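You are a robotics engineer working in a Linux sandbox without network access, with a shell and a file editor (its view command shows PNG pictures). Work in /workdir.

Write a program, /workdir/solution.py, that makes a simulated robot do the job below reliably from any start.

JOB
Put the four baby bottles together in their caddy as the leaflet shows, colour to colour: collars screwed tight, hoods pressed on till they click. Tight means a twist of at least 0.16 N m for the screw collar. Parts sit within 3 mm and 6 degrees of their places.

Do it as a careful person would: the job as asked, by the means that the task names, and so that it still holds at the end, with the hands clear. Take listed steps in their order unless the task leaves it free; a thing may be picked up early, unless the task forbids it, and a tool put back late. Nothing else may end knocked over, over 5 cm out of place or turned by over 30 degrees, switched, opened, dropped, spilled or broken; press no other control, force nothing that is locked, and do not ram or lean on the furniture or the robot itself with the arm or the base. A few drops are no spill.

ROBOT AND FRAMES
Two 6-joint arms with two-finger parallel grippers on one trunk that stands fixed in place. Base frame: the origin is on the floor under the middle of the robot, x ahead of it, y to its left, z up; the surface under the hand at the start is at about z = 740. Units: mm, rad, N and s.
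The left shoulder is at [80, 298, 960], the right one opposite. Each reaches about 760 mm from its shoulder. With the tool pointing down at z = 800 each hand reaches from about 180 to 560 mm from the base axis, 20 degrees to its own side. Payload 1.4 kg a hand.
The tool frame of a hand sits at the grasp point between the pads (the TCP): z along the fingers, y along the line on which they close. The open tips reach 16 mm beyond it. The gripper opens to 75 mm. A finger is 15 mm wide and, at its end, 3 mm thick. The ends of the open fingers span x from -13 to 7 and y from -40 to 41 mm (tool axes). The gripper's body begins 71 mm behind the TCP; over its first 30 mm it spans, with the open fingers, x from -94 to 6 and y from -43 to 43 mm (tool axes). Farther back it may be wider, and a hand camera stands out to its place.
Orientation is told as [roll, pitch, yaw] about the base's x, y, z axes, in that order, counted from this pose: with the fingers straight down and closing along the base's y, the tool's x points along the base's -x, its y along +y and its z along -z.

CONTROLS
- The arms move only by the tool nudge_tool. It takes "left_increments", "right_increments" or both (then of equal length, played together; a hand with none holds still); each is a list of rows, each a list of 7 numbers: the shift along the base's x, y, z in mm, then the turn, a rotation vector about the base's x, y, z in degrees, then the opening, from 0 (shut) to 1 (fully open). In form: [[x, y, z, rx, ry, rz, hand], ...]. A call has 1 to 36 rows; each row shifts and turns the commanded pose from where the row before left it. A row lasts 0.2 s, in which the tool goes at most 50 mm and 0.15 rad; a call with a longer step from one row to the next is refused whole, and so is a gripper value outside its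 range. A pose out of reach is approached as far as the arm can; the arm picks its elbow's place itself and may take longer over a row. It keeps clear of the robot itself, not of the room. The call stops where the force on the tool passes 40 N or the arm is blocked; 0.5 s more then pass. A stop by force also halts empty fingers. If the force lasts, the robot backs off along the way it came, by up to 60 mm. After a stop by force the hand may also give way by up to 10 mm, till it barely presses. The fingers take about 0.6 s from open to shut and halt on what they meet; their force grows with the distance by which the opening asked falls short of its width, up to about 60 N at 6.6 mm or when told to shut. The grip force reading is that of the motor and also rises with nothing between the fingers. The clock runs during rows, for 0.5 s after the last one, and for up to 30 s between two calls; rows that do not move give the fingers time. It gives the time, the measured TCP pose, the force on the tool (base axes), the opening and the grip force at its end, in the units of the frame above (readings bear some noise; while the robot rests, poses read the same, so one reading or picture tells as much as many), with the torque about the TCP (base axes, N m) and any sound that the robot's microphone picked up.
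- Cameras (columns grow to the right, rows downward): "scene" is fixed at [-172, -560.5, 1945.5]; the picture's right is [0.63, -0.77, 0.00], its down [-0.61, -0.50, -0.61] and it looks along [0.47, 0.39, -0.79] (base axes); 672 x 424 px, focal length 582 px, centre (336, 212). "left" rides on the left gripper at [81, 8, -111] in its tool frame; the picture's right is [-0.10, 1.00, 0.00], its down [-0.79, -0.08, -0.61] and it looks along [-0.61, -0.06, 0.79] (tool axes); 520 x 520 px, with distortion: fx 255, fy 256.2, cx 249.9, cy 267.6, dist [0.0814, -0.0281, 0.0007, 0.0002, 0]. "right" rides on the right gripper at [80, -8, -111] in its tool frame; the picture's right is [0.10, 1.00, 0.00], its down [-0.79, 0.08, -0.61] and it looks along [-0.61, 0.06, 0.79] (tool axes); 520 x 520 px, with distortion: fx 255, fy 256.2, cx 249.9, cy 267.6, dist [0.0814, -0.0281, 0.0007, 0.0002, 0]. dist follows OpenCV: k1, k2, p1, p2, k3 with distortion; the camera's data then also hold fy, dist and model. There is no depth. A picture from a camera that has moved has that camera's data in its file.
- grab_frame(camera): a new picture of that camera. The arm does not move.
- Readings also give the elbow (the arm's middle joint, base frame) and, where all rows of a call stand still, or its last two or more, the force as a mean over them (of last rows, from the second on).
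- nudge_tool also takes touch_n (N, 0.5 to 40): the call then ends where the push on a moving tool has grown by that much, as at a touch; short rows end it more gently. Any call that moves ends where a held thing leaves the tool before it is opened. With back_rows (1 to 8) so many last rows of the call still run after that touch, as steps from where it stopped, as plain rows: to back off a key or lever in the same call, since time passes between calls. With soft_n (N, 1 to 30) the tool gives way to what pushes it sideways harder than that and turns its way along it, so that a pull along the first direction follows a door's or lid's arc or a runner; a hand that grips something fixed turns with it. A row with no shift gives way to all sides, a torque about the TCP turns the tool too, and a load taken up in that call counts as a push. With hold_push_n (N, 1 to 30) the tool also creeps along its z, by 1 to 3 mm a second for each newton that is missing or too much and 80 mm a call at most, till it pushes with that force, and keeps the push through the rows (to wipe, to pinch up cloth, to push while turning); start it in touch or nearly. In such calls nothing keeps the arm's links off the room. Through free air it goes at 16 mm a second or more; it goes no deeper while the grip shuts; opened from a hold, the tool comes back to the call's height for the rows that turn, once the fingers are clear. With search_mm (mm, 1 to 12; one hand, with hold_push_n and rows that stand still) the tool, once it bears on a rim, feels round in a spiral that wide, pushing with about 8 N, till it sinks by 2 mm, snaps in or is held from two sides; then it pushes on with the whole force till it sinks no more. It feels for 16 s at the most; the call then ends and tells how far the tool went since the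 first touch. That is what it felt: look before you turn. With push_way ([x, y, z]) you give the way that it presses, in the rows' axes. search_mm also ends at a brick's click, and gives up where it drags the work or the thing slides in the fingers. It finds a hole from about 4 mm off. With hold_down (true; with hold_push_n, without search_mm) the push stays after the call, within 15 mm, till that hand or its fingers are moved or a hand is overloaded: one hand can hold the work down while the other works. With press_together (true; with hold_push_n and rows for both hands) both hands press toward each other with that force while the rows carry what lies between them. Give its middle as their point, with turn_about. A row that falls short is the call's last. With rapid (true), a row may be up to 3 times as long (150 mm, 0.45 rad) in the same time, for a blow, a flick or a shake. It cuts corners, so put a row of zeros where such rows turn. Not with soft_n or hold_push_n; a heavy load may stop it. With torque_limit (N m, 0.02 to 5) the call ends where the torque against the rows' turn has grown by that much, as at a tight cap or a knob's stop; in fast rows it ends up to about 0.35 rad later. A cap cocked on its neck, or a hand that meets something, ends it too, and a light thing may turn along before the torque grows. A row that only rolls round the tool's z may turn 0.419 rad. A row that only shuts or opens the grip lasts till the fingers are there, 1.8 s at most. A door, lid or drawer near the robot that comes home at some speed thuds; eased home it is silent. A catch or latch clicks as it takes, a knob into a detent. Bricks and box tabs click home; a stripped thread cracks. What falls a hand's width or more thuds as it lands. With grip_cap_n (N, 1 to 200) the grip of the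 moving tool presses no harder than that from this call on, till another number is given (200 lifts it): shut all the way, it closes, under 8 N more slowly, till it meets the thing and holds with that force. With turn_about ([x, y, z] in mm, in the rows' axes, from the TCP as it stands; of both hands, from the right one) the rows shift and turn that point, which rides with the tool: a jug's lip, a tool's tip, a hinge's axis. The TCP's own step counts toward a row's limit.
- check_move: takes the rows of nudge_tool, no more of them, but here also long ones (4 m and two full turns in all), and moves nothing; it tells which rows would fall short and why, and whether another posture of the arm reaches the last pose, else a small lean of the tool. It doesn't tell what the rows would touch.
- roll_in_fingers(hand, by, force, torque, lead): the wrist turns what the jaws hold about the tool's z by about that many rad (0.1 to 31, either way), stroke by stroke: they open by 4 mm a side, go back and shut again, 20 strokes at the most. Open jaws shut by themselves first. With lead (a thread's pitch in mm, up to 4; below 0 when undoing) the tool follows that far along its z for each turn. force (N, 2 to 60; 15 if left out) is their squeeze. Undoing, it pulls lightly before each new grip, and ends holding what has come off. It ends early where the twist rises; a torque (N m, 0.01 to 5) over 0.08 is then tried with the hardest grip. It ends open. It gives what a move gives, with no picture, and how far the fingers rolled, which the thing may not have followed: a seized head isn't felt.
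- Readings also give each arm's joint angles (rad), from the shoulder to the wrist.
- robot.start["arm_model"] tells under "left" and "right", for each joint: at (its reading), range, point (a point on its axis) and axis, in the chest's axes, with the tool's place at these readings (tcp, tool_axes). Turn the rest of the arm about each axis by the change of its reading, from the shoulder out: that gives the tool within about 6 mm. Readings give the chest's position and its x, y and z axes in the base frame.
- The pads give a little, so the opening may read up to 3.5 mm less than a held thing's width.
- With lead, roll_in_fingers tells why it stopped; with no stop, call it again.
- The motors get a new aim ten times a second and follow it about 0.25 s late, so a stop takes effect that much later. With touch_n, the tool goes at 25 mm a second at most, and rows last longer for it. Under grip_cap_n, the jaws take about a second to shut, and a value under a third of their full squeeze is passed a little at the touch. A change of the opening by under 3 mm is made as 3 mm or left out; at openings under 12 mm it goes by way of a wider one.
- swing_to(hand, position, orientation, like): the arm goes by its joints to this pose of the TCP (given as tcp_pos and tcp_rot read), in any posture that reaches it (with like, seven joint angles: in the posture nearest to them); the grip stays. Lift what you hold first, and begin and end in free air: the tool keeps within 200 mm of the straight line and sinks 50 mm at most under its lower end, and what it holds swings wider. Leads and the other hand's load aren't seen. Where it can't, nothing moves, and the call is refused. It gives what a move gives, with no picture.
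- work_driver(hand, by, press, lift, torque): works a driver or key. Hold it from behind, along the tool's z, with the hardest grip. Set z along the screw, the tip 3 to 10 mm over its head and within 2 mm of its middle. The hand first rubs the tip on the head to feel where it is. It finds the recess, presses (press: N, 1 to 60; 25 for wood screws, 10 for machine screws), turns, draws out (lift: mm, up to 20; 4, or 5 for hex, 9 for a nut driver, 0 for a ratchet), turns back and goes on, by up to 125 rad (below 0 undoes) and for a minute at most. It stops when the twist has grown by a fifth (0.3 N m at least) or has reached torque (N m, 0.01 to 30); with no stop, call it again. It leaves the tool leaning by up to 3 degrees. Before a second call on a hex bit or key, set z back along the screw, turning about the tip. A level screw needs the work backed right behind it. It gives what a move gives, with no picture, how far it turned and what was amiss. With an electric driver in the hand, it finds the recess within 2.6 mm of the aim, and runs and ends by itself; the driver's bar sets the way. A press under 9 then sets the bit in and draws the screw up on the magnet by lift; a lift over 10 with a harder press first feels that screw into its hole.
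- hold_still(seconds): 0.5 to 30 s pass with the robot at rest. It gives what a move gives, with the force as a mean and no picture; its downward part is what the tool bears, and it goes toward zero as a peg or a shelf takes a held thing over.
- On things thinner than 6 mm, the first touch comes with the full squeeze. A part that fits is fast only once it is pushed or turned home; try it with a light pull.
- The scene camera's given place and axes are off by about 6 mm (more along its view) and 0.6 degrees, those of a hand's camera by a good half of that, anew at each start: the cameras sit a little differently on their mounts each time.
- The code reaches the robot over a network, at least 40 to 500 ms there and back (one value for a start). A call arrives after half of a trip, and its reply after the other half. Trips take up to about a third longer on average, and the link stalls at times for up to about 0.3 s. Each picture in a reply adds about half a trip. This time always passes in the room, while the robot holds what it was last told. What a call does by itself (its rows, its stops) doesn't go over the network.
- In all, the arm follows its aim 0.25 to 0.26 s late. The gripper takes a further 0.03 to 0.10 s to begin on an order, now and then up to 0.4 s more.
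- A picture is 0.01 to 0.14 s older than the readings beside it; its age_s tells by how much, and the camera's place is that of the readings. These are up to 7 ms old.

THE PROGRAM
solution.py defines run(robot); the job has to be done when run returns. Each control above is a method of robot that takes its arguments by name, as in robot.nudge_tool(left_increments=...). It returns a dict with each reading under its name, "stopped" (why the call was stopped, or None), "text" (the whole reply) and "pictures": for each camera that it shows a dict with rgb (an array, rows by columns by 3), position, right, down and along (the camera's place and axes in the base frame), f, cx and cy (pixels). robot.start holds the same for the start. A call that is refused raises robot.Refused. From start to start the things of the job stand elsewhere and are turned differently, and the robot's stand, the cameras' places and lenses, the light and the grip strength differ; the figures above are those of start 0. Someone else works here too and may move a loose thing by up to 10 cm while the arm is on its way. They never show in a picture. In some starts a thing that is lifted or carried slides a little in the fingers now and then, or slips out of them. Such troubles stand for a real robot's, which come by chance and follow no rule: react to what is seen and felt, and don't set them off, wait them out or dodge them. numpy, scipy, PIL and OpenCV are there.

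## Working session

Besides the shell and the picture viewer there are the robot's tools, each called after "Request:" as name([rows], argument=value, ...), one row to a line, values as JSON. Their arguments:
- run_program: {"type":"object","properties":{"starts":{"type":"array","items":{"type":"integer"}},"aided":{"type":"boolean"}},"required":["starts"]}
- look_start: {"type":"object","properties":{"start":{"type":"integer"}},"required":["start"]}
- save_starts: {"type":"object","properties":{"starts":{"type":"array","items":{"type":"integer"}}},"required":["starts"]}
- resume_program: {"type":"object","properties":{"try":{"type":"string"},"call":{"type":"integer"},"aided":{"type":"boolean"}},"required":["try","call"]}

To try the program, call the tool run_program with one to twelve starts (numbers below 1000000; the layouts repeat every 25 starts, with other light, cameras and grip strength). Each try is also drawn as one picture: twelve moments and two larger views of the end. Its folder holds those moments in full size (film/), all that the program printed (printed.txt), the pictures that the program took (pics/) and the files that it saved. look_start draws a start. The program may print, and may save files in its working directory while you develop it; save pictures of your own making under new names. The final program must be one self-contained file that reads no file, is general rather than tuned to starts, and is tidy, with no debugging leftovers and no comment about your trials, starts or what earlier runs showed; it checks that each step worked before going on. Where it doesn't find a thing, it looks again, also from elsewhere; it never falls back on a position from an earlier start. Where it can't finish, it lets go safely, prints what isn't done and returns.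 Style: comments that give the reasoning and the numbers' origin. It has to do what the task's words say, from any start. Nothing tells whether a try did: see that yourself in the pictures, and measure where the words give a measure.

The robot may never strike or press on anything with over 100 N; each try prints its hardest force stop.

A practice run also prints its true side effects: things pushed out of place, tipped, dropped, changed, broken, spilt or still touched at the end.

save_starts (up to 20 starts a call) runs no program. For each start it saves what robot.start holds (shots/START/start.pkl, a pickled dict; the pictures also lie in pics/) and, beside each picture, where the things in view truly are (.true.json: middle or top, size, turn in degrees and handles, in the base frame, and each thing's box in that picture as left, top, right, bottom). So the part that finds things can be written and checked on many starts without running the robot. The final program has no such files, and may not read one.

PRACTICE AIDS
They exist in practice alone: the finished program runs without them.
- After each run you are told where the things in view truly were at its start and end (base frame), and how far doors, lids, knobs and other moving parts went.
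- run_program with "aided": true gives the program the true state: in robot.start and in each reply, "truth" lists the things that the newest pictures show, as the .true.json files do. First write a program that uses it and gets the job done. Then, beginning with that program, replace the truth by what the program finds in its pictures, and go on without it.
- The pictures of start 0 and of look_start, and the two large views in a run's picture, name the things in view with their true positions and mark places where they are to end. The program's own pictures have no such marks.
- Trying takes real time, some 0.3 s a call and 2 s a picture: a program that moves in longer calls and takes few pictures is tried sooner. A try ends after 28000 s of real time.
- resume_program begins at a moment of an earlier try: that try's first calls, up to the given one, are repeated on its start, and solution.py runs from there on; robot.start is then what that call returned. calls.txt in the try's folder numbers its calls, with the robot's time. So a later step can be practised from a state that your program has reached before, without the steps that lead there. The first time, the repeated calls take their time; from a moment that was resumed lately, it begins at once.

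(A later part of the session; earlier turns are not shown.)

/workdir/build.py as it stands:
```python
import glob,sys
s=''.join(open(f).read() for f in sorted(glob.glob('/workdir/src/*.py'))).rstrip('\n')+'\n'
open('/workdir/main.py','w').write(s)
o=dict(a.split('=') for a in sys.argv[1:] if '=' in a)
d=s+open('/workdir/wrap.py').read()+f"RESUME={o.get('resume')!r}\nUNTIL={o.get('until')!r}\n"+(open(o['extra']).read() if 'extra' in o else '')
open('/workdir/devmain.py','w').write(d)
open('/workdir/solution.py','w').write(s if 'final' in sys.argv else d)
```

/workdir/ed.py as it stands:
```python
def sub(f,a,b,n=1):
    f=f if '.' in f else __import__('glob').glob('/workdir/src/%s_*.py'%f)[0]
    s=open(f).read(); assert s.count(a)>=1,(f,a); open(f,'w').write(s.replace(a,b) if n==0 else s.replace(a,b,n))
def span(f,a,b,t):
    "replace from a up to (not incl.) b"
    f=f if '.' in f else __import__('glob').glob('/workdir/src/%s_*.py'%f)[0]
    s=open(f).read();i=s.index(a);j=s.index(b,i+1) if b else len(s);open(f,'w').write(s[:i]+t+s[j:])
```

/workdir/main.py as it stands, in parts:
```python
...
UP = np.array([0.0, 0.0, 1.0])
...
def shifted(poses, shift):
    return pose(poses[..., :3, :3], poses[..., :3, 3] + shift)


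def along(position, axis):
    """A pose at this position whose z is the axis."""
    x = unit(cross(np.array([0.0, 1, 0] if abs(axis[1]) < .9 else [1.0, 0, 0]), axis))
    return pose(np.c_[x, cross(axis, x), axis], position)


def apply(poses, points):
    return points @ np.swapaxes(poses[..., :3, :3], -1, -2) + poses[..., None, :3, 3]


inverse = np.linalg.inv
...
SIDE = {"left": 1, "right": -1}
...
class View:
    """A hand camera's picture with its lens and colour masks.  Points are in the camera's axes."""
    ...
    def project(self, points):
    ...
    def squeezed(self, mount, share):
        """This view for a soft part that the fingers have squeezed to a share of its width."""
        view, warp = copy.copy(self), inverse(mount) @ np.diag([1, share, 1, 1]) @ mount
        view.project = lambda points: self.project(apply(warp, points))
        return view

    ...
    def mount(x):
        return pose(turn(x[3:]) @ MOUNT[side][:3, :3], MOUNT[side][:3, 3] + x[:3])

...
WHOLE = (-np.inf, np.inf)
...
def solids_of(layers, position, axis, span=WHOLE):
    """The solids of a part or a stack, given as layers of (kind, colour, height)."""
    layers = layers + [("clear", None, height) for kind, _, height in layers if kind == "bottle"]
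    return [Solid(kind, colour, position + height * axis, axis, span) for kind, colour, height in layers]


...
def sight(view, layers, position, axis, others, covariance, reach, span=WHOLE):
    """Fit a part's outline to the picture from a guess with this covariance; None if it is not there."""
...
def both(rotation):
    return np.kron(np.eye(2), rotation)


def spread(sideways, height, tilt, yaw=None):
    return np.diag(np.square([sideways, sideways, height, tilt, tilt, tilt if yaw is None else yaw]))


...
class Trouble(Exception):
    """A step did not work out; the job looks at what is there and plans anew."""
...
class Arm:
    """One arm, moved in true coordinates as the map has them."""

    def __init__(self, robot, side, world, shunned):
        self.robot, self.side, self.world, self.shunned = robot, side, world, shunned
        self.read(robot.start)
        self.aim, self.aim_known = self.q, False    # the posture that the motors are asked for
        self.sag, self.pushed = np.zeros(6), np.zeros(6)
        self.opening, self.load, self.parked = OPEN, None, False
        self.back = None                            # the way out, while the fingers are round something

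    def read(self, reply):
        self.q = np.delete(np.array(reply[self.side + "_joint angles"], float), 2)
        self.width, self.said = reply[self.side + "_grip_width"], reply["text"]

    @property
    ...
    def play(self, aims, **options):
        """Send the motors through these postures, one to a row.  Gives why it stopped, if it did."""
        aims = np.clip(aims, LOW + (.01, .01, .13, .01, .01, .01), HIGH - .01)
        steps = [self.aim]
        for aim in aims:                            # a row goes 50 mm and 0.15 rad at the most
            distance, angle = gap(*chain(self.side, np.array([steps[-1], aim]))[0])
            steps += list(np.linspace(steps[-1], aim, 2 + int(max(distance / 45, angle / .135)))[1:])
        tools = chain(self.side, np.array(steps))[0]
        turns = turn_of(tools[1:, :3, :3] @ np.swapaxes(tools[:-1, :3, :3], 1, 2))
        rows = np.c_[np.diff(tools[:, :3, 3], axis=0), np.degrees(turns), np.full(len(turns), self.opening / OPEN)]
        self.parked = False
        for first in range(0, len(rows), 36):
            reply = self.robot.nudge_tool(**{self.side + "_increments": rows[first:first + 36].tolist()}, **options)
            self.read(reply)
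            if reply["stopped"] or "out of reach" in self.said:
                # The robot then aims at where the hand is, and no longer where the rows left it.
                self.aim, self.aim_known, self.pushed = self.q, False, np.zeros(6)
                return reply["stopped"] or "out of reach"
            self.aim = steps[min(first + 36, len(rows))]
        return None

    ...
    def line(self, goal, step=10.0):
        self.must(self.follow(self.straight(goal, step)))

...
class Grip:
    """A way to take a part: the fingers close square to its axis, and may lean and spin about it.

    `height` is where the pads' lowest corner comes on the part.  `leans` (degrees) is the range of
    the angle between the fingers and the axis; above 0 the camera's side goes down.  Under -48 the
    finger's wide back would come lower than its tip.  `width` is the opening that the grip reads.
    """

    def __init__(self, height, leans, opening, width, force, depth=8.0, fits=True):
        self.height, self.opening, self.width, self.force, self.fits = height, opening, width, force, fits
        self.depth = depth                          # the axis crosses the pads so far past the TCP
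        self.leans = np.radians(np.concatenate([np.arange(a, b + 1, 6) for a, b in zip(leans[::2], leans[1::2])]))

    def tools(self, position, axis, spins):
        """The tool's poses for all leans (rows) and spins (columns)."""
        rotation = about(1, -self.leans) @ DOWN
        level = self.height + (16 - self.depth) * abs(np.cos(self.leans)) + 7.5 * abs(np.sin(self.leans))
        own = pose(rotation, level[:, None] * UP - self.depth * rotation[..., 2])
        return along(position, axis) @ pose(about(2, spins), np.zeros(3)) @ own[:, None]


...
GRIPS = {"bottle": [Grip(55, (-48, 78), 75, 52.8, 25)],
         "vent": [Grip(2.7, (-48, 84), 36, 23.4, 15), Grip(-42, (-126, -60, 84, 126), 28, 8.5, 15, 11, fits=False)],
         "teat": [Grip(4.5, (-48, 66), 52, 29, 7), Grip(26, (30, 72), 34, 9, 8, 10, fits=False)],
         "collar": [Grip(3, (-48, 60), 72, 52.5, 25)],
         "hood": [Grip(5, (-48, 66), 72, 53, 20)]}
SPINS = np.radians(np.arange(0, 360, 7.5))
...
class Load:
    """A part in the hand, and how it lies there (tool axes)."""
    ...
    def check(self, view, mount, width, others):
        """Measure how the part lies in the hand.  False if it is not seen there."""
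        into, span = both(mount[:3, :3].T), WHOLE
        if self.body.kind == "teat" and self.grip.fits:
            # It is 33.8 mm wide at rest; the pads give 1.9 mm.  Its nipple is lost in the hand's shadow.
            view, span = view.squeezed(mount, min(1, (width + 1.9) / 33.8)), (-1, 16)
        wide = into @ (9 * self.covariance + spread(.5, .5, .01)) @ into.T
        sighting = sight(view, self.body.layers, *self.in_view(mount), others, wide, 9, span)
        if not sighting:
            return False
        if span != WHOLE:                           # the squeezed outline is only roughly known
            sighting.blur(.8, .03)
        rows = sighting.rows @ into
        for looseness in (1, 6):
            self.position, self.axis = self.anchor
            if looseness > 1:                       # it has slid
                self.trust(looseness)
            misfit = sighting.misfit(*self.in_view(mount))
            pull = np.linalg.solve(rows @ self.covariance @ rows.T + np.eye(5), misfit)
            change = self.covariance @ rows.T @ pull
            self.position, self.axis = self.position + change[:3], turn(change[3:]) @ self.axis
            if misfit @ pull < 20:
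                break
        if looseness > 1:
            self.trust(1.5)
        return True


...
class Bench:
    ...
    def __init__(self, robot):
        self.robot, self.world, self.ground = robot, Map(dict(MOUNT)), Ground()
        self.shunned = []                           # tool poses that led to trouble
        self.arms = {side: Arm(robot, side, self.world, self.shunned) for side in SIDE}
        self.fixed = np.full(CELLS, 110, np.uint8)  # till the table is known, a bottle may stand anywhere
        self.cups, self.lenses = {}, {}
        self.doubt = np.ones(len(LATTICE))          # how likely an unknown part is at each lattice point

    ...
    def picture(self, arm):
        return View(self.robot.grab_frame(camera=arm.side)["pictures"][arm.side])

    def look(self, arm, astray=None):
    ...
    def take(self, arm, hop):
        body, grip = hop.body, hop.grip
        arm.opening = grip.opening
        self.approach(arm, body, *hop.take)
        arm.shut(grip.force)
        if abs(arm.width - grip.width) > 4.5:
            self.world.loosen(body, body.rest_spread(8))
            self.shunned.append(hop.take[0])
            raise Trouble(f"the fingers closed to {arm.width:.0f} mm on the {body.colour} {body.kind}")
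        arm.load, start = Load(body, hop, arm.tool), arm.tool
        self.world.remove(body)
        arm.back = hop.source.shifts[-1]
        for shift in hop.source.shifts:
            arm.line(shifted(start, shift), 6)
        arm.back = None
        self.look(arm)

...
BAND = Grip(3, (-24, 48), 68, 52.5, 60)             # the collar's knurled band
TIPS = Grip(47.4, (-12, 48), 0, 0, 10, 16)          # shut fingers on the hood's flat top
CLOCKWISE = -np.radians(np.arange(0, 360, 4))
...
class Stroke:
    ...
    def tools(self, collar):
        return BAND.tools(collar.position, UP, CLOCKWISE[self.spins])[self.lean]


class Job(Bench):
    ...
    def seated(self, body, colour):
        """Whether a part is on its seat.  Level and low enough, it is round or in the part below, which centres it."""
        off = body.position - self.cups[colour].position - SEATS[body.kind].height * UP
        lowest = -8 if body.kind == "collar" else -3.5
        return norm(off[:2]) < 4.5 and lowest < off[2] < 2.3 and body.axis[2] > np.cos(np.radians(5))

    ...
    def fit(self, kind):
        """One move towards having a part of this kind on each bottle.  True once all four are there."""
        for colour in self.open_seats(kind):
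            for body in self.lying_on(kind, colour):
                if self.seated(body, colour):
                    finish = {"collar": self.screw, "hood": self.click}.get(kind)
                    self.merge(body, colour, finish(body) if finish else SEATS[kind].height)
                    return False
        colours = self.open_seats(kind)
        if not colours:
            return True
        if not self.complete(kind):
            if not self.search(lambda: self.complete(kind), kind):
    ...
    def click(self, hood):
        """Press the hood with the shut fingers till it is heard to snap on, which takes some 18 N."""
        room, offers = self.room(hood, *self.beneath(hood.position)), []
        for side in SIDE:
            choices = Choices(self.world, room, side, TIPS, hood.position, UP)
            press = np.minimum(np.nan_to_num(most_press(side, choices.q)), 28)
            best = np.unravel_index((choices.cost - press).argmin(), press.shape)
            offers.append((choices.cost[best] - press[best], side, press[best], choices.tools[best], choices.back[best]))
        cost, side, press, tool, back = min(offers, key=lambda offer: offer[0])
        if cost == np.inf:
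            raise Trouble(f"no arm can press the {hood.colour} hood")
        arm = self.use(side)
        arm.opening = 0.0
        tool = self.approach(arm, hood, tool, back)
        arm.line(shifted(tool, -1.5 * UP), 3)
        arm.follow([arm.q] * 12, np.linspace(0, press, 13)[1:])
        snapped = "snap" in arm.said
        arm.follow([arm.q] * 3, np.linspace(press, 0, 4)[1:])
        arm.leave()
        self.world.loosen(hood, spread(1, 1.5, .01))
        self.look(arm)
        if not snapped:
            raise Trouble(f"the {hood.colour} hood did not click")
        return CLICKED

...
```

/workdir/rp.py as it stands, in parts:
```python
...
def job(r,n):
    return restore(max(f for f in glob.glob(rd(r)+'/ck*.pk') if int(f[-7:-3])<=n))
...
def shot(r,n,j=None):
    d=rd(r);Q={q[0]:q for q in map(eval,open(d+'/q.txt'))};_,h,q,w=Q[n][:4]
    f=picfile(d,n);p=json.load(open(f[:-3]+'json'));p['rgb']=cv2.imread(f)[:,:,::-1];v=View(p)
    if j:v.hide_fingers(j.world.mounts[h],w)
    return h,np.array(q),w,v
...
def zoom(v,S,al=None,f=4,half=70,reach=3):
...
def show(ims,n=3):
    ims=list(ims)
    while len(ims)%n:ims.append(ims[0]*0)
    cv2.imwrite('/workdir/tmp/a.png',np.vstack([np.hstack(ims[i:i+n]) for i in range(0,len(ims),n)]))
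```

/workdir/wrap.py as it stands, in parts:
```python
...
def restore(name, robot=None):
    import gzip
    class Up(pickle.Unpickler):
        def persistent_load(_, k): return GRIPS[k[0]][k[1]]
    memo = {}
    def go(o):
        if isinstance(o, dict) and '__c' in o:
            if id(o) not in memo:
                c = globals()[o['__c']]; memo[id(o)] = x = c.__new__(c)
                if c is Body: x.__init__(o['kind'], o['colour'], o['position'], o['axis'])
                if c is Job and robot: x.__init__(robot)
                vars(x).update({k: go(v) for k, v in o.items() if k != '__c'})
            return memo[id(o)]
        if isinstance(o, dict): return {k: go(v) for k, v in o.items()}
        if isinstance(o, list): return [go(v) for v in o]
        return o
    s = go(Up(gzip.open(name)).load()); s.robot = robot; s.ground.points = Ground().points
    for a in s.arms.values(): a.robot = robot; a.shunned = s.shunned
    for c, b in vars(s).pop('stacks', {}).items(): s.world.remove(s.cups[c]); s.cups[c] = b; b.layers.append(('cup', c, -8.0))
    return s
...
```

View /workdir/tmp/a.png

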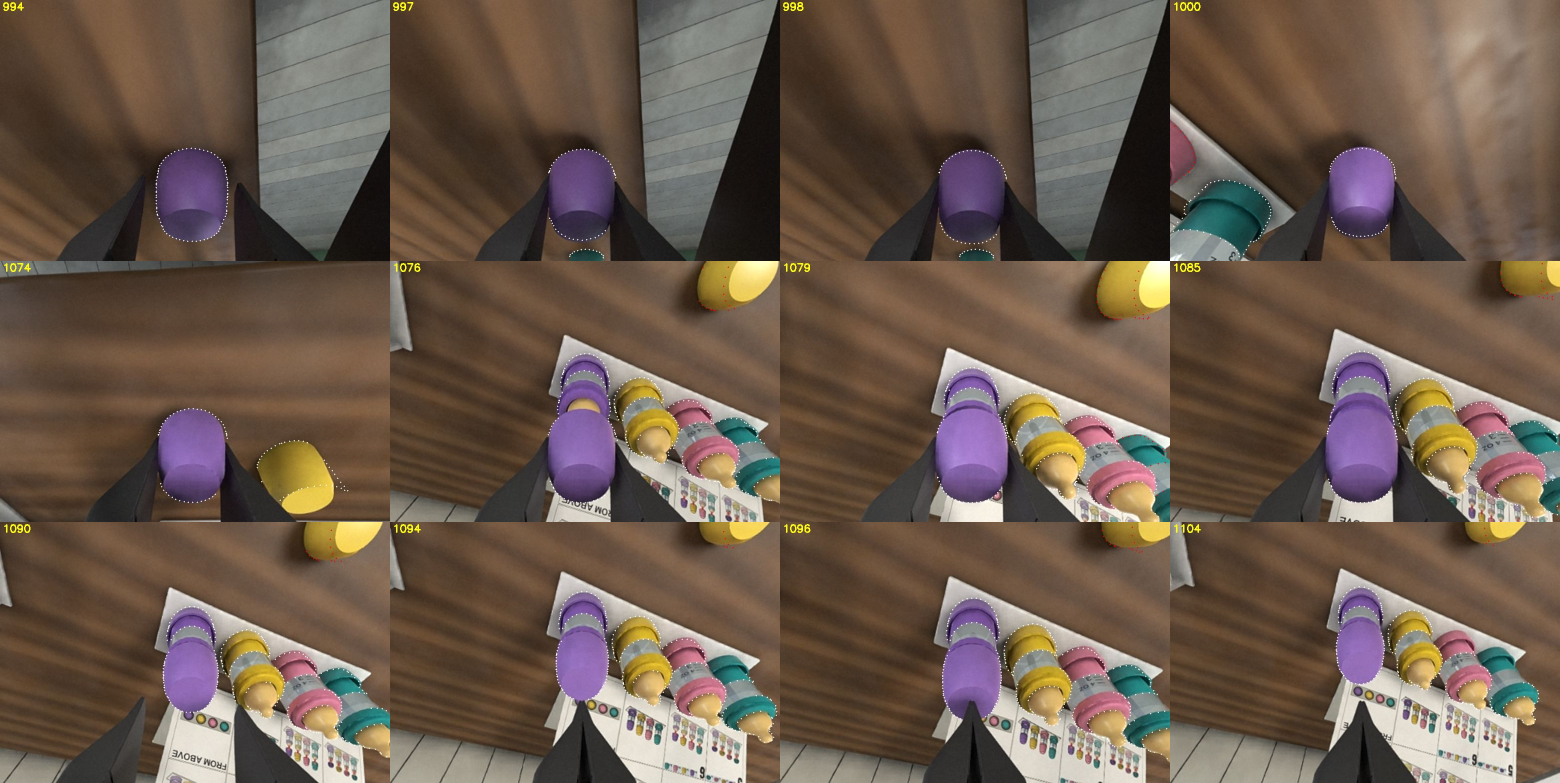

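```bash
cd /workdir && cat src/2_vision.py; cat rp.py
```

```text
# --------------------------------------------------------------------------- pictures

# The hand cameras as the task gives them: place, and the picture's right and viewing way.
MOUNT = {side: pose(np.c_[right, cross(way, right), way], (80.5, 7.7 * sign, -110.5))
         for side, sign in SIDE.items()
         for right, way in [(unit(np.array([-.098 * sign, .9952, 0])), unit(np.array([-.609, -.06 * sign, .791])))]}
ROWS = 348                                          # under this row the gripper fills the picture
# A finger's outline as its camera sees it: x, depth behind the gripping face, z (tool axes).
FINGER = np.array([(-41, 0, -36.2), (-7.1, 0, 14.8), (6.5, 0, 14.8), (6.5, 2.7, 14.8), (9.4, 5.8, -15.7),
                   (9.4, 21.2, -52.5), (9.4, 23, -67)])


def finger_outline(sign, width):
    return FINGER * (1, sign, 1) + (0, sign * width / 2, 0)


def sample(image, pixels):
    pixels = pixels.astype(np.float32)
    return cv2.remap(image, pixels[..., 0], pixels[..., 1], cv2.INTER_LINEAR, borderMode=cv2.BORDER_REPLICATE)


def grow(mask, pixels):
    return cv2.dilate(mask, cv2.getStructuringElement(cv2.MORPH_ELLIPSE, (2 * pixels + 1,) * 2))


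def fill(canvas, pixels, value=1):
    """Paint the convex hull of these picture points, to a sixteenth of a pixel."""
    hull = cv2.convexHull(np.rint(np.clip(pixels, -2000, 2000) * 16).astype(np.int32))
    cv2.fillConvexPoly(canvas, hull, value, shift=4)


class View:
    """A hand camera's picture with its lens and colour masks.  Points are in the camera's axes."""

    def __init__(self, picture):
        image = picture["rgb"].astype(np.float32)
        grey = image[425:515, 170:340].reshape(-1, 3).mean(0)       # the gripper's housing
        self.image = np.ascontiguousarray(image[:ROWS] * (grey.mean() / grey), np.float32)
        hsv = cv2.cvtColor(cv2.GaussianBlur(self.image, (0, 0), .7) / 255, cv2.COLOR_RGB2HSV)
        hue, saturation, value = cv2.split(hsv)
        self.masks, self.soft = {}, {}
        for colour, (h0, h1, s0, s1, v0) in BANDS.items():
            mask = (hue > h0) & (hue < h1) & (saturation > s0) & (saturation <= s1) & (value > v0)
            self.masks[colour] = cv2.morphologyEx(mask.astype(np.uint8), cv2.MORPH_OPEN, np.ones((3, 3), np.uint8))
            self.soft[colour] = cv2.GaussianBlur(self.masks[colour].astype(np.float32), (0, 0), .8)
        self.pale = ((saturation < .22) & (value > .2)).astype(np.uint8)
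        self.wood = ((hue > 12) & (hue < 34) & (saturation > .25) & (value > .1)).astype(np.uint8)
        self.focal = np.array([picture["f"], picture["fy"]], float)
        self.centre = np.array([picture["cx"], picture["cy"]], float)
        self.dist = np.array(picture["dist"], float)
        self.hidden = self.blank()

    def blank(self):
        return np.zeros(self.image.shape[:2], np.uint8)

    def project(self, points):
        flat = points[..., :2] / np.maximum(points[..., 2:], 1.0)
        x, y = flat[..., 0], flat[..., 1]
        r2 = np.minimum(x * x + y * y, 2.6)         # the lens formula folds back beyond the corners
        k1, k2, p1, p2 = self.dist[:4]
        gain = 1 + k1 * r2 + k2 * r2 * r2
        return np.stack([x * gain + 2 * p1 * x * y + p2 * (r2 + 2 * x * x),
                         y * gain + 2 * p2 * x * y + p1 * (r2 + 2 * y * y)], -1) * self.focal + self.centre

    def squeezed(self, mount, share):
        """This view for a soft part that the fingers have squeezed to a share of its width."""
        view, warp = copy.copy(self), inverse(mount) @ np.diag([1, share, 1, 1]) @ mount
        view.project = lambda points: self.project(apply(warp, points))
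        return view

    def rays(self, pixels):
        pixels = np.asarray(pixels, float)
        rays = np.concatenate([(pixels - self.centre) / self.focal, np.ones(pixels.shape[:-1] + (1,))], -1)
        for _ in range(4):
            rays[..., :2] += (pixels - self.project(rays)) / self.focal
        return rays

    def hide_fingers(self, mount, width):
        self.hidden = self.blank()
        for sign in (-1, 1):
            corners = finger_outline(sign, width)
            pixels = self.project(apply(inverse(mount), np.vstack([corners, corners[0] + (0, 0, -40)])))
            fill(self.hidden, pixels[[0, 1, 2, 3, 4]])
            fill(self.hidden, pixels[[0, 4, 5, 6, 7]])
        self.hidden = grow(self.hidden, 3)

    def shows(self, pixels):
        """Which picture points lie inside the picture and beside the fingers."""
        x, y = pixels[..., 0], pixels[..., 1]
        rows, columns = self.hidden.shape
        inside = (x > 3) & (y > 3) & (x < columns - 4) & (y < rows - 4)
        return inside & (self.hidden[(y * inside + .5).astype(int), (x * inside + .5).astype(int)] == 0)


def find_mount(side, views, width):
    """Where the camera truly sits on its hand, from the fingers' edges.

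    The fingers stand still in the pictures while the room moves, so the mean picture shows
    them sharp and dark against an even ground.
    """
    view = views[0]
    red = cv2.GaussianBlur(np.mean([v.image[..., 0] for v in views], 0), (0, 0), .8)
    points, ways, signs = [], [], []
    for sign in (-1, 1):
        corners = finger_outline(sign, width)
        for a, b, count in zip(corners, corners[1:], (14, 5, 3, 8, 10)):
            points.append(a + np.linspace(.15, .85, count)[:, None] * (b - a))
            ways.append(np.tile(unit(b - a), (count, 1)))
            signs += [sign] * count
    points, ways, signs = np.vstack(points), np.vstack(ways), np.array(signs)[:, None]

    def mount(x):
        return pose(turn(x[3:]) @ MOUNT[side][:3, :3], MOUNT[side][:3, 3] + x[:3])

    def seen(x, points=points):
        return view.project(apply(inverse(mount(x)), points))

    spread = np.array([3, 3, 3, .006, .006, .006])   # the task's figures for a hand camera
    x = np.zeros(6)
    for reach in (16, 10, 5, 3, 2):
        pixels = seen(x)
        outward = unit(seen(x, points + ways) - pixels)[:, ::-1] * (1, -1) * signs
        steps = np.arange(-reach, reach + .1, .25)
        rise = np.maximum(np.diff(sample(red, pixels[:, None] + steps[:, None] * outward[:, None]), axis=1), 0) ** 4
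        middles = steps[:-1] + .125
        rise *= abs(middles - middles[rise.argmax(1), None]) < 1.6
        edge = pixels + outward * (rise @ middles / (rise.sum(1) + 1e-9))[:, None]
        x = least_squares(lambda x: np.r_[((seen(x) - edge) * outward).sum(1) / (.12 * reach + .2), x / spread],
                          x, loss="soft_l1", x_scale=spread).x
    return mount(x)


# --------------------------------------------------------------------------- outlines

WHOLE = (-np.inf, np.inf)


class Solid:
    """One part at a pose in the camera's axes."""

    def __init__(self, kind, colour, position, axis, span=WHOLE):
        self.kind, self.colour, self.profile = kind, colour, PROFILES[kind]
        self.span = span                            # the heights between which the part is plain to see
        self.pose = along(position, axis)
        self.eye = -position @ self.pose[:3, :3]    # the camera in the part's own axes
        bottom, top = self.profile[[0, -1], 1]
        self.middle = position + axis * (bottom + top) / 2
        self.size = np.hypot(RADIUS[kind], (top - bottom) / 2)

    def meets(self, rays, until=np.inf):
        """Which rays from the camera enter the solid before `until` times their length."""
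        return self.meets_own(rays @ self.pose[:3, :3], until)

    def meets_own(self, rays, until=np.inf):
        # Along a ray, (distance from the axis)^2 - (a cone's radius)^2 is a parabola in t.
        lower, upper = self.profile[:-1], self.profile[1:]
        rising = upper[:, 1] - lower[:, 1] > 1e-6
        (r0, z0), (r1, z1), eye = lower[rising].T, upper[rising].T, self.eye
        vz = np.where(abs(rays[:, 2:]) < 1e-6, 1e-6, rays[:, 2:])
        t0, t1 = (z0 - eye[2]) / vz, (z1 - eye[2]) / vz
        first, last = np.maximum(np.minimum(t0, t1), 0), np.minimum(np.maximum(t0, t1), until)
        slope = (r1 - r0) / (z1 - z0)
        radius, growth = r0 + slope * (eye[2] - z0), slope * vz
        a = (rays[:, :2] ** 2).sum(1)[:, None] - growth ** 2
        b = (rays[:, :2] @ eye[:2])[:, None] - radius * growth
        c = eye[:2] @ eye[:2] - radius ** 2
        vertex = np.clip(-b / np.where(abs(a) < 1e-9, 1e-9, a), first, last)
        least = np.minimum.reduce([(a * t + 2 * b) * t + c for t in (first, last, vertex)])
        return ((least < 0) & (first <= last)).any(1)

    def outline(self, step):
        """Points, about `step` apart, where the part's colour ends, and the outward normals there."""
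        eye, profile = self.eye, self.profile
        off_axis, towards = np.hypot(eye[0], eye[1]), np.arctan2(eye[1], eye[0])

        def ring(radius, height, angles, tangent=None):
            c, s = np.cos(angles), np.sin(angles)
            points = np.stack([radius * c, radius * s, height + 0 * c], 1)
            way = np.stack([-s, c, 0 * c] if tangent is None else [tangent[0] * c, tangent[0] * s, tangent[1] + 0 * c], 1)
            normals = unit(cross(way, points - eye))
            return points, normals * np.sign(normals[:, 0] * c + normals[:, 1] * s)[:, None]

        def circle(radius, height):
            count = max(8, int(2 * np.pi * radius / step))
            return ring(radius, height, towards + (np.arange(count) + .5) * 2 * np.pi / count)

        pieces = [circle(*corner) for corner in profile[1:-2 if self.kind == "bottle" else -1]]
        for (radius, height), (dr, dz) in zip(profile[1:-2], np.diff(profile[1:-1], axis=0)):
            grazing = (radius * dz + (eye[2] - height) * dr) / (off_axis * dz + 1e-9)
            if abs(grazing) < 1:                    # the two lines along which the view grazes a cone
                count = max(1, int(np.hypot(dr, dz) / step))
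                share = np.tile((np.arange(count) + .5) / count, 2)
                angles = towards + np.repeat([-1, 1], count) * np.arccos(grazing)
                pieces.append(ring(radius + share * dr, height + share * dz, angles, (dr, dz)))
        points, normals = (np.vstack(piece) for piece in zip(*pieces))
        keep = ~self.meets_own(points + .12 * normals - eye)
        pieces = [(points[keep], normals[keep])]
        rims = RIMS.get(self.kind, [])
        for radius, height in rims:
            points, normals = circle(radius, height)
            keep = np.full(len(points), eye[2] > height + 10)
            if len(rims) == 1:                      # the far half of the sleeve's top is behind the clear part
                keep = points[:, :2] @ eye[:2] > 1.15 * radius ** 2
                normals = -normals * np.sign(normals[:, 2:])
            for other_radius, other_height in rims:
                if other_height != height:          # of a hole, only what is seen through both rims
                    through = eye + (points - eye) * (other_height - eye[2]) / (height - eye[2])
                    keep &= norm(through[:, :2]) < other_radius
            pieces.append((points[keep], -normals[keep]))
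        points, normals = (np.vstack(piece) for piece in zip(*pieces))
        keep = (points[:, 2] > self.span[0]) & (points[:, 2] < self.span[1])
        return apply(self.pose, points[keep]), normals[keep] @ self.pose[:3, :3].T

    def circles(self, view, circles):
        radius, height = np.array(circles).T[..., None]
        angles = np.linspace(0, 2 * np.pi, 28, endpoint=False)
        points = np.stack([radius * np.cos(angles), radius * np.sin(angles), height + 0 * angles], -1)
        return view.project(apply(self.pose, points))

    def paint(self, view, canvas, value=1):
        rings = self.circles(view, self.profile[1:-1])
        for a, b, (_, top) in zip(rings, rings[1:], self.profile[2:]):
            if top > self.span[0]:
                fill(canvas, np.vstack([a, b]), value)

    def template(self, view):
        """The pixels that show the part's colour when nothing else is in the way."""
        canvas = view.blank()
        self.paint(view, canvas)
        if self.kind == "bottle" and self.eye[2] > 0:
            Solid("clear", None, self.pose[:3, 3], self.pose[:3, 2]).paint(view, canvas, 0)
        elif self.kind in RIMS and self.eye[2] > HEIGHT[self.kind]:
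            upper, lower = view.blank(), view.blank()
            for hole, ring in zip((upper, lower), self.circles(view, RIMS[self.kind])):
                fill(hole, ring)
            canvas &= 1 - (upper & lower)
        return canvas & (1 - view.hidden)


def solids_of(layers, position, axis, span=WHOLE):
    """The solids of a part or a stack, given as layers of (kind, colour, height)."""
    layers = layers + [("clear", None, height) for kind, _, height in layers if kind == "bottle"]
    return [Solid(kind, colour, position + height * axis, axis, span) for kind, colour, height in layers]


def open_outline(view, solid, others):
    """The outline of a solid without what is hidden or stands before its own colour."""
    distance = norm(solid.middle)
    points, normals = solid.outline(max(1.5, 2.5 * distance / view.focal[0]))
    keep = view.shows(view.project(points)) & (points[:, 2] > 20)
    points, normals = points[keep], normals[keep]
    inner, outer = (points + sign * 1.5 * distance / view.focal[0] * normals for sign in (-1, 1))
    hidden, alike, veiled = np.zeros((3, len(points)), bool)
    for other in others:
        apart = norm(unit(other.middle) - unit(solid.middle))
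        if other is solid or not len(points) or apart > solid.size / distance + other.size / norm(other.middle):
            continue
        if other.kind == "clear" and solid.kind == "bottle" and norm(other.pose[:3, 3] - solid.pose[:3, 3]) < 1:
            veiled = other.meets(outer)             # the milky wall pales what lies behind the sleeve's top
            hidden |= other.meets(inner, 1 - 12 / distance)
            continue
        # 3 mm short of the point, so that a part does not hide what it touches.
        hidden |= other.meets(inner, 1 - 3 / distance) | other.meets(outer, 1 - 3 / distance)
        if other.colour == solid.colour:
            alike |= other.meets(outer)
    keep = ~hidden & (veiled | ~alike)
    return points[keep], normals[keep]


def find_edges(view, colour, points, normals, reach):
    """How far (pixels) outside each outline point the colour ends; nan where it does not."""
    pixels = view.project(points)
    ways = view.project(points + .2 * normals) - pixels
    scale, ways = norm(ways) / .2, unit(ways)
    steps = np.arange(-reach, reach + .1, .5)
    inside = sample(view.soft[colour], pixels[:, None] + steps[:, None] * ways[:, None]) >= .5
    leaves = inside[:, :-1] & ~inside[:, 1:]
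    offset = steps[np.where(leaves, abs(steps[:-1] + .25), np.inf).argmin(1)] + .25
    # The mask's border depends on the band; the steepest change of colour does not.
    near = np.arange(-2.5, 2.6, .5)
    for _ in range(2):
        line = sample(view.image, pixels[:, None] + (offset[:, None] + near)[..., None] * ways[:, None])
        contrast = line[:, -1] - line[:, 0]
        slope = np.maximum((np.diff(line, axis=1) * contrast[:, None]).sum(2), 0) ** 2
        offset = offset + np.clip(slope @ (near[:-1] + .25) / (slope.sum(1) + 1e-9), -1.5, 1.5)
    found = leaves.any(1) & (norm(contrast) > 14) & view.shows(pixels + offset[:, None] * ways)
    return np.where(found, offset, np.nan), scale


class Sighting:
    """A fitted outline: the pose in the camera's axes and what it tells, as rows @ change = values.

    The change is a shift and a turn of the part; rows and values have unit noise.
    """

    def __init__(self, position, axis, rows, values, support, count):
        self.position, self.axis, self.rows, self.values = position, axis, rows, values
        self.support, self.count = support, count

    def blur(self, shift, tilt):
        """Allow for a shape that is known only to so many mm and rad."""
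        own = np.linalg.cholesky(np.eye(5) + self.rows * np.repeat([shift, tilt], 3) ** 2 @ self.rows.T)
        self.rows, self.values = np.linalg.solve(own, self.rows), np.linalg.solve(own, self.values)

    def misfit(self, position, axis):
        return self.values - self.rows @ np.r_[position - self.position, swing(self.axis, axis)]


def sight(view, layers, position, axis, others, covariance, reach, span=WHOLE):
    """Fit a part's outline to the picture from a guess with this covariance; None if it is not there."""
    start, stiffness = (position, axis), inverse(covariance)
    reaches = [r for r in (12, 9, 6, 4, 3) if r <= reach] + [2.5, 2]
    for step, reach in enumerate(reaches):
        if step % 2 == 0:                           # between these steps the points ride with the part
            solids = solids_of(layers, position, axis, span)
            # A cup's wall mirrors the white base, so it is used only while there is nothing better.
            outlines = [(s.colour, *open_outline(view, s, others + solids)) for s in solids
                        if s.colour and (s.kind != "cup" or len(layers) == 1)]
            outlines = [outline for outline in outlines if len(outline[1])]
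            if sum(len(points) for _, points, _ in outlines) < 14:
                return None
        offsets, scale = np.hstack([find_edges(view, *outline, reach) for outline in outlines])
        found = np.isfinite(offsets)
        if found.sum() < 12:
            return None
        points, normals = (np.vstack(column)[found] for column in list(zip(*outlines))[1:])
        offsets, scale = offsets[found], scale[found]
        # The seventh unknown widens the whole outline: blur does that, and it would pass for nearness.
        rows = np.c_[np.c_[normals, cross(points - position, normals)] * scale[:, None], np.ones(len(scale))]
        prior = np.zeros((7, 7))
        prior[:6, :6], prior[6, 6] = stiffness, 1 / np.hypot(.2, .1 * np.median(scale)) ** 2
        drift = np.r_[position - start[0], swing(start[1], axis), 0]
        change = np.zeros(7)
        for _ in range(3):
            # Neighbouring points err alike: an outline counts as 30 points of 0.4 px at the most.
            weights = min(1, 30 / len(rows)) / .4 ** 2 / (1 + ((offsets - rows @ change) / (reach / 3.5)) ** 2)
            information, pull = rows.T @ (rows * weights[:, None]), rows.T @ (weights * offsets)
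            change = np.linalg.solve(information + prior, pull - prior @ drift)
        fitted, rotation = (position, axis), turn(change[3:6])
        outlines = [(c, (p - position) @ rotation.T + position + change[:3], n @ rotation.T) for c, p, n in outlines]
        position, axis = position + change[:3], rotation @ axis
    good = abs(offsets - rows @ change) < 1.1
    ways = normals[good]
    if good.sum() < max(12, .5 * len(found)) or np.linalg.eigvalsh(ways.T @ ways)[1] < 1.5:
        return None
    share = information[:6, 6] / (information[6, 6] + prior[6, 6])
    strengths, directions = np.linalg.eigh(information[:6, :6] - np.outer(share, information[6, :6]))
    strengths, directions = np.sqrt(np.maximum(strengths[1:], 1e-9)), directions[:, 1:].T  # the spin is not seen
    return Sighting(*fitted, directions * strengths[:, None], directions @ (pull[:6] - share * pull[6]) / strengths,
                    good.sum() / len(found), good.sum())

import sys,glob,json,time;sys.path.insert(0,'/workdir')
import devmain as M
from devmain import *
np.set_printoptions(precision=2,suppress=True,linewidth=170)
def rd(r):return glob.glob('/workdir/runs/'+r)[0]
def job(r,n):
    return restore(max(f for f in glob.glob(rd(r)+'/ck*.pk') if int(f[-7:-3])<=n))
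def picfile(d,n):
    G=[int(l.split()[0]) for l in open(d+'/calls.txt') if 'grab_frame' in l]
    F=sorted((f for f in glob.glob(d+'/pics/*.png') if not f.split('/')[-1].startswith('000_')),key=lambda f:int(f.split('/')[-1].split('_')[0]))
    return F[G.index(n)-len(G)]
def shot(r,n,j=None):
    d=rd(r);Q={q[0]:q for q in map(eval,open(d+'/q.txt'))};_,h,q,w=Q[n][:4]
    f=picfile(d,n);p=json.load(open(f[:-3]+'json'));p['rgb']=cv2.imread(f)[:,:,::-1];v=View(p)
    if j:v.hide_fingers(j.world.mounts[h],w)
    return h,np.array(q),w,v
def looks(r):return [q[0] for q in map(eval,open(rd(r)+'/q.txt'))]
def zoom(v,S,al=None,f=4,half=70,reach=3):
    c=v.project(S[0].middle[None])[0];al=al or S
    A=np.array([[f,0,f*(half-c[0])],[0,f,f*(half-c[1])]],np.float32)
    im=cv2.warpAffine(np.clip(v.image*1.2,0,255).astype(np.uint8)[:,:,::-1],A,(2*half*f,2*half*f),flags=cv2.INTER_CUBIC)
    for s in S:
        if s.colour:
            p,n=open_outline(v,s,al)
            if not len(p):continue
            o,_=find_edges(v,s.colour,p,n,reach)
            for x,e in zip(v.project(p),o):cv2.circle(im,tuple(np.rint(A@np.r_[x,1]).astype(int)),1,(0,0,255) if e!=e else (255,255,255) if abs(e)<1.1 else (0,255,255),-1)
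    return im
def show(ims,n=3):
    ims=list(ims)
    while len(ims)%n:ims.append(ims[0]*0)
    cv2.imwrite('/workdir/tmp/a.png',np.vstack([np.hstack(ims[i:i+n]) for i in range(0,len(ims),n)]))
```

```bash
cd /workdir && cat > tmp/h1.py <<'EOF'
from rp import *
r='043_start12';j=job(r,987);mount=j.world.mounts['right']
ims=[]
for n,lean in [(997,12),(998,12),(1000,12),(1023,6),(1024,6),(1026,6),(1048,6),(1074,6),(1076,6),(1079,6),(1085,6)]:
    h,q,w,v=shot(r,n,j)
    g=GRIPS['hood'][0];k=list(np.degrees(g.leans).round()).index(lean)
    tool=g.tools(np.zeros(3),UP,np.zeros(1))[k,0]
    p,a=-tool[:3,3]@tool[:3,:3],UP@tool[:3,:3]
    out=f'{n} w{w} nominal {p} '
    for sx,sy in [(1,1),(1,(w+1.9)/54.7),(1,(w+2.8)/54.7),(1+.5*(1-(w+1.9)/54.7),(w+1.9)/54.7),(54.7/(w+1.9),(w+1.9)/54.7)]:
        vv=copy.copy(v);c=np.eye(4);c[:3,3]=p;R=np.eye(4);R[:3,:3]=along(np.zeros(3),a)[:3,:3]
        F=c@R
        warp=inverse(mount)@F@np.diag([sx,min(sy,1),1,1])@inverse(F)@mount
        vv.project=lambda points,warp=warp:v.project(apply(warp,points))
        into=both(mount[:3,:3].T)
        s=sight(vv,[('hood','purple',0.)],(p-mount[:3,3])@mount[:3,:3],a@mount[:3,:3],[],into@spread(2,2,.05)@into.T,9)
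        if s:
            P=apply(mount,s.position[None])[0];A=mount[:3,:3]@s.axis
            out+=f'| {(P-p).round(1)} {np.degrees(np.arctan2(A[0],-A[2]))+lean:.1f} s{s.support:.2f}'
        else: out+='| none'
    print(out)
    if n in(997,1000,1023,1048,1074,1079): ims.append(zoom(v,solids_of([('hood','purple',0.)],(p-mount[:3,3])@mount[:3,:3],a@mount[:3,:3]),f=3,half=85))
show(ims)
EOF
./py tmp/h1.py
```

```text
997 w48.8 nominal [ 2.99  0.   22.07] | [-3.7  0.6  1.4] 9.4 s0.68| [-0.6  0.2  0.8] -0.4 s0.78| [-1.3  0.2  0.8] 2.4 s0.77| [-1.1  0.2  2.2] -3.6 s0.77| [-1.3  0.2  3.4] -7.2 s0.72
998 w48.8 nominal [ 2.99  0.   22.07] | [-3.5  0.4  1.9] 7.3 s0.68| [-0.6  0.2  0.8] -0.6 s0.80| [-1.3  0.3  0.8] 2.2 s0.76| [-1.   0.2  2.1] -3.8 s0.77| [-1.3  0.2  3.4] -7.3 s0.71
1000 w48.5 nominal [ 2.99  0.   22.07] | [-3.2  0.6  5.1] 8.1 s0.79| [0.6 0.1 3.2] -2.0 s0.88| [-0.2  0.1  3.2] 1.1 s0.87| [0.3 0.1 4.5] -5.6 s0.81| [0.  0.1 5.7] -9.4 s0.75
1023 w48.8 nominal [ 1.44  0.   21.66] | [-3.4  0.6 -0.3] 10.2 s0.76| [-1.   0.1  0.4] -0.4 s0.98| [-1.5  0.1 -0.1] 2.4 s1.00| [-1.6  0.2  2.4] -4.6 s0.92| [-1.9  0.1  4.1] -9.3 s0.80
1024 w48.8 nominal [ 1.44  0.   21.66] | [-3.5  0.6 -0.3] 10.3 s0.74| [-1.   0.1  0.4] -0.3 s0.98| [-1.5  0.1 -0.1] 2.5 s1.00| [-1.6  0.2  2.4] -4.6 s0.92| [-1.9  0.2  4.1] -9.1 s0.81
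1026 w48.8 nominal [ 1.44  0.   21.66] | none| [-0.9  0.1  0.4] -0.8 s0.70| [-1.4  0.1 -0. ] 2.3 s0.69| [-1.5  0.1  2.3] -4.9 s0.70| [-1.6  0.   3.8] -9.6 s0.67
1048 w48.8 nominal [ 1.44  0.   21.66] | [-1.4  0.8  0.4] 6.6 s0.58| [ 0.1 -0.   1. ] -0.9 s0.81| [-0.4  0.   0.6] 2.1 s0.80| [-0.4  0.   2.9] -5.5 s0.79| [-0.6 -0.1  4.4] -10.1 s0.69
1074 w48.8 nominal [ 1.44  0.   21.66] | [-2.2  0.8  1.7] 8.6 s0.71| [1.2 0.  0.7] -1.6 s0.93| [0.7 0.1 0.1] 1.1 s0.94| [0.5 0.1 2.7] -5.8 s0.92| [0.2 0.  4.3] -10.2 s0.87
1076 w48.8 nominal [ 1.44  0.   21.66] | [-1.4  0.8  0.1] 9.1 s0.61| [1.  0.1 0.8] -1.7 s0.86| [0.5 0.1 0.2] 1.7 s0.79| [0.6 0.1 2.7] -6.6 s0.81| [ 0.4 -0.   4.3] -11.1 s0.76
1079 w52.8 nominal [ 1.44  0.   21.66] | [ 1.6 -0.  -0. ] -0.5 s0.66| [ 1.6 -0.  -0. ] -0.5 s0.66| [ 1.6 -0.  -0. ] -0.5 s0.66| [ 1.6 -0.  -0. ] -0.5 s0.66| [ 1.6 -0.  -0. ] -0.5 s0.66
1085 w52.8 nominal [ 1.44  0.   21.66] | [1.4 0.  0.1] -0.3 s0.63| [1.4 0.  0.1] -0.3 s0.63| [1.4 0.  0.1] -0.3 s0.63| [1.4 0.  0.1] -0.3 s0.63| [1.4 0.  0.1] -0.3 s0.63
```

```bash
cd /workdir && cat > tmp/e.py <<'EOF'
from ed import *
sub('6','''`width` is the opening that the grip reads.
    """

    def __init__(self, height, leans, opening, width, force, depth=8.0, fits=True):
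        self.height, self.opening, self.width, self.force, self.fits = height, opening, width, force, fits
''','''`width` is the opening that the grip reads,
    and `soft` the width at rest of a part that gives in it.
    """

    def __init__(self, height, leans, opening, width, force, depth=8.0, fits=True, soft=None):
        self.height, self.opening, self.width, self.force = height, opening, width, force
        self.fits, self.soft = fits, soft
''')
sub('6','Grip(4.5, (-48, 66), 52, 29, 7)','Grip(4.5, (-48, 66), 52, 29, 7, soft=33.8)')
sub('6','Grip(5, (-48, 66), 72, 53, 20)','Grip(5, (-48, 66), 72, 50.5, 15, soft=54.7)')
sub('6','''        into, span = both(mount[:3, :3].T), WHOLE
        if self.body.kind == "teat" and self.grip.fits:
            # It is 33.8 mm wide at rest; the pads give 1.9 mm.  Its nipple is lost in the hand's shadow.
            view, span = view.squeezed(mount, min(1, (width + 1.9) / 33.8)), (-1, 16)
''','''        into, span = both(mount[:3, :3].T), WHOLE
        if self.grip.soft:                          # the pads give 1.9 mm
            view = view.squeezed(mount, min(1, (width + 1.9) / self.grip.soft))
            if self.body.kind == "teat":            # its nipple is lost in the hand's shadow
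                span = (-1, 16)
''')
sub('6','if span != WHOLE:                           #','if self.grip.soft:                          #')
sub('5','''    def __init__(self, robot, side, world, shunned):
        self.robot, self.side, self.world, self.shunned = robot, side, world, shunned
''','''    def __init__(self, robot, side, world, shunned, sounds):
        self.robot, self.side, self.world, self.shunned, self.sounds = robot, side, world, shunned, sounds
''')
sub('5','''        self.width, self.said = reply[self.side + "_grip_width"], reply["text"]
''','''        self.width = reply[self.side + "_grip_width"]
        self.listen(reply)

    def listen(self, reply):
        heard = "".join(line for line in reply["text"].splitlines() if "heard" in line)
        self.sounds.update(sound for sound in ("snap", "thud") if sound in heard)
''')
sub('5','"out of reach" in self.said','"out of reach" in reply["text"]')
sub('7','''        self.arms = {side: Arm(robot, side, self.world, self.shunned) for side in SIDE}
''','''        self.sounds = set()                         # what was heard since the last part was taken
        self.arms = {side: Arm(robot, side, self.world, self.shunned, self.sounds) for side in SIDE}
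''')
sub('7','''        return View(self.robot.grab_frame(camera=arm.side)["pictures"][arm.side])
''','''        reply = self.robot.grab_frame(camera=arm.side)
        arm.listen(reply)
        return View(reply["pictures"][arm.side])
''')
sub('7','''        arm.load, start = Load(body, hop, arm.tool), arm.tool
''','''        arm.load, start = Load(body, hop, arm.tool), arm.tool
        self.sounds.clear()
''')
sub('8','TIPS = Grip(47.4, (-12, 48), 0, 0, 10, 16)          # shut fingers on the hood\'s flat top','TIPS = Grip(50.4, (-12, 48), 0, 0, 10, 16)          # shut fingers 3 mm over the hood\'s flat top')
sub('8','''        arm.line(shifted(tool, -1.5 * UP), 3)
''','''        arm.line(shifted(tool, -4.5 * UP), 2)
''')
sub('8','''        snapped = "snap" in arm.said
''','')
sub('8','''        if not snapped:
            raise Trouble(f"the {hood.colour} hood did not click")
''','''        if "snap" not in self.sounds:
            raise Trouble(f"the {hood.colour} hood did not click")
        self.sounds.clear()
''')
sub('8','if self.seated(body, colour):','if self.seated(body, colour) or kind == "hood" and "snap" in self.sounds:')
sub('wrap.py','a.robot = robot; a.shunned = s.shunned','a.robot = robot; a.shunned = s.shunned; a.sounds = vars(s).setdefault("sounds", set())')
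EOF
./py tmp/e.py && grep -n "said" src/*.py; python3 build.py
```

```text
(no output)
```

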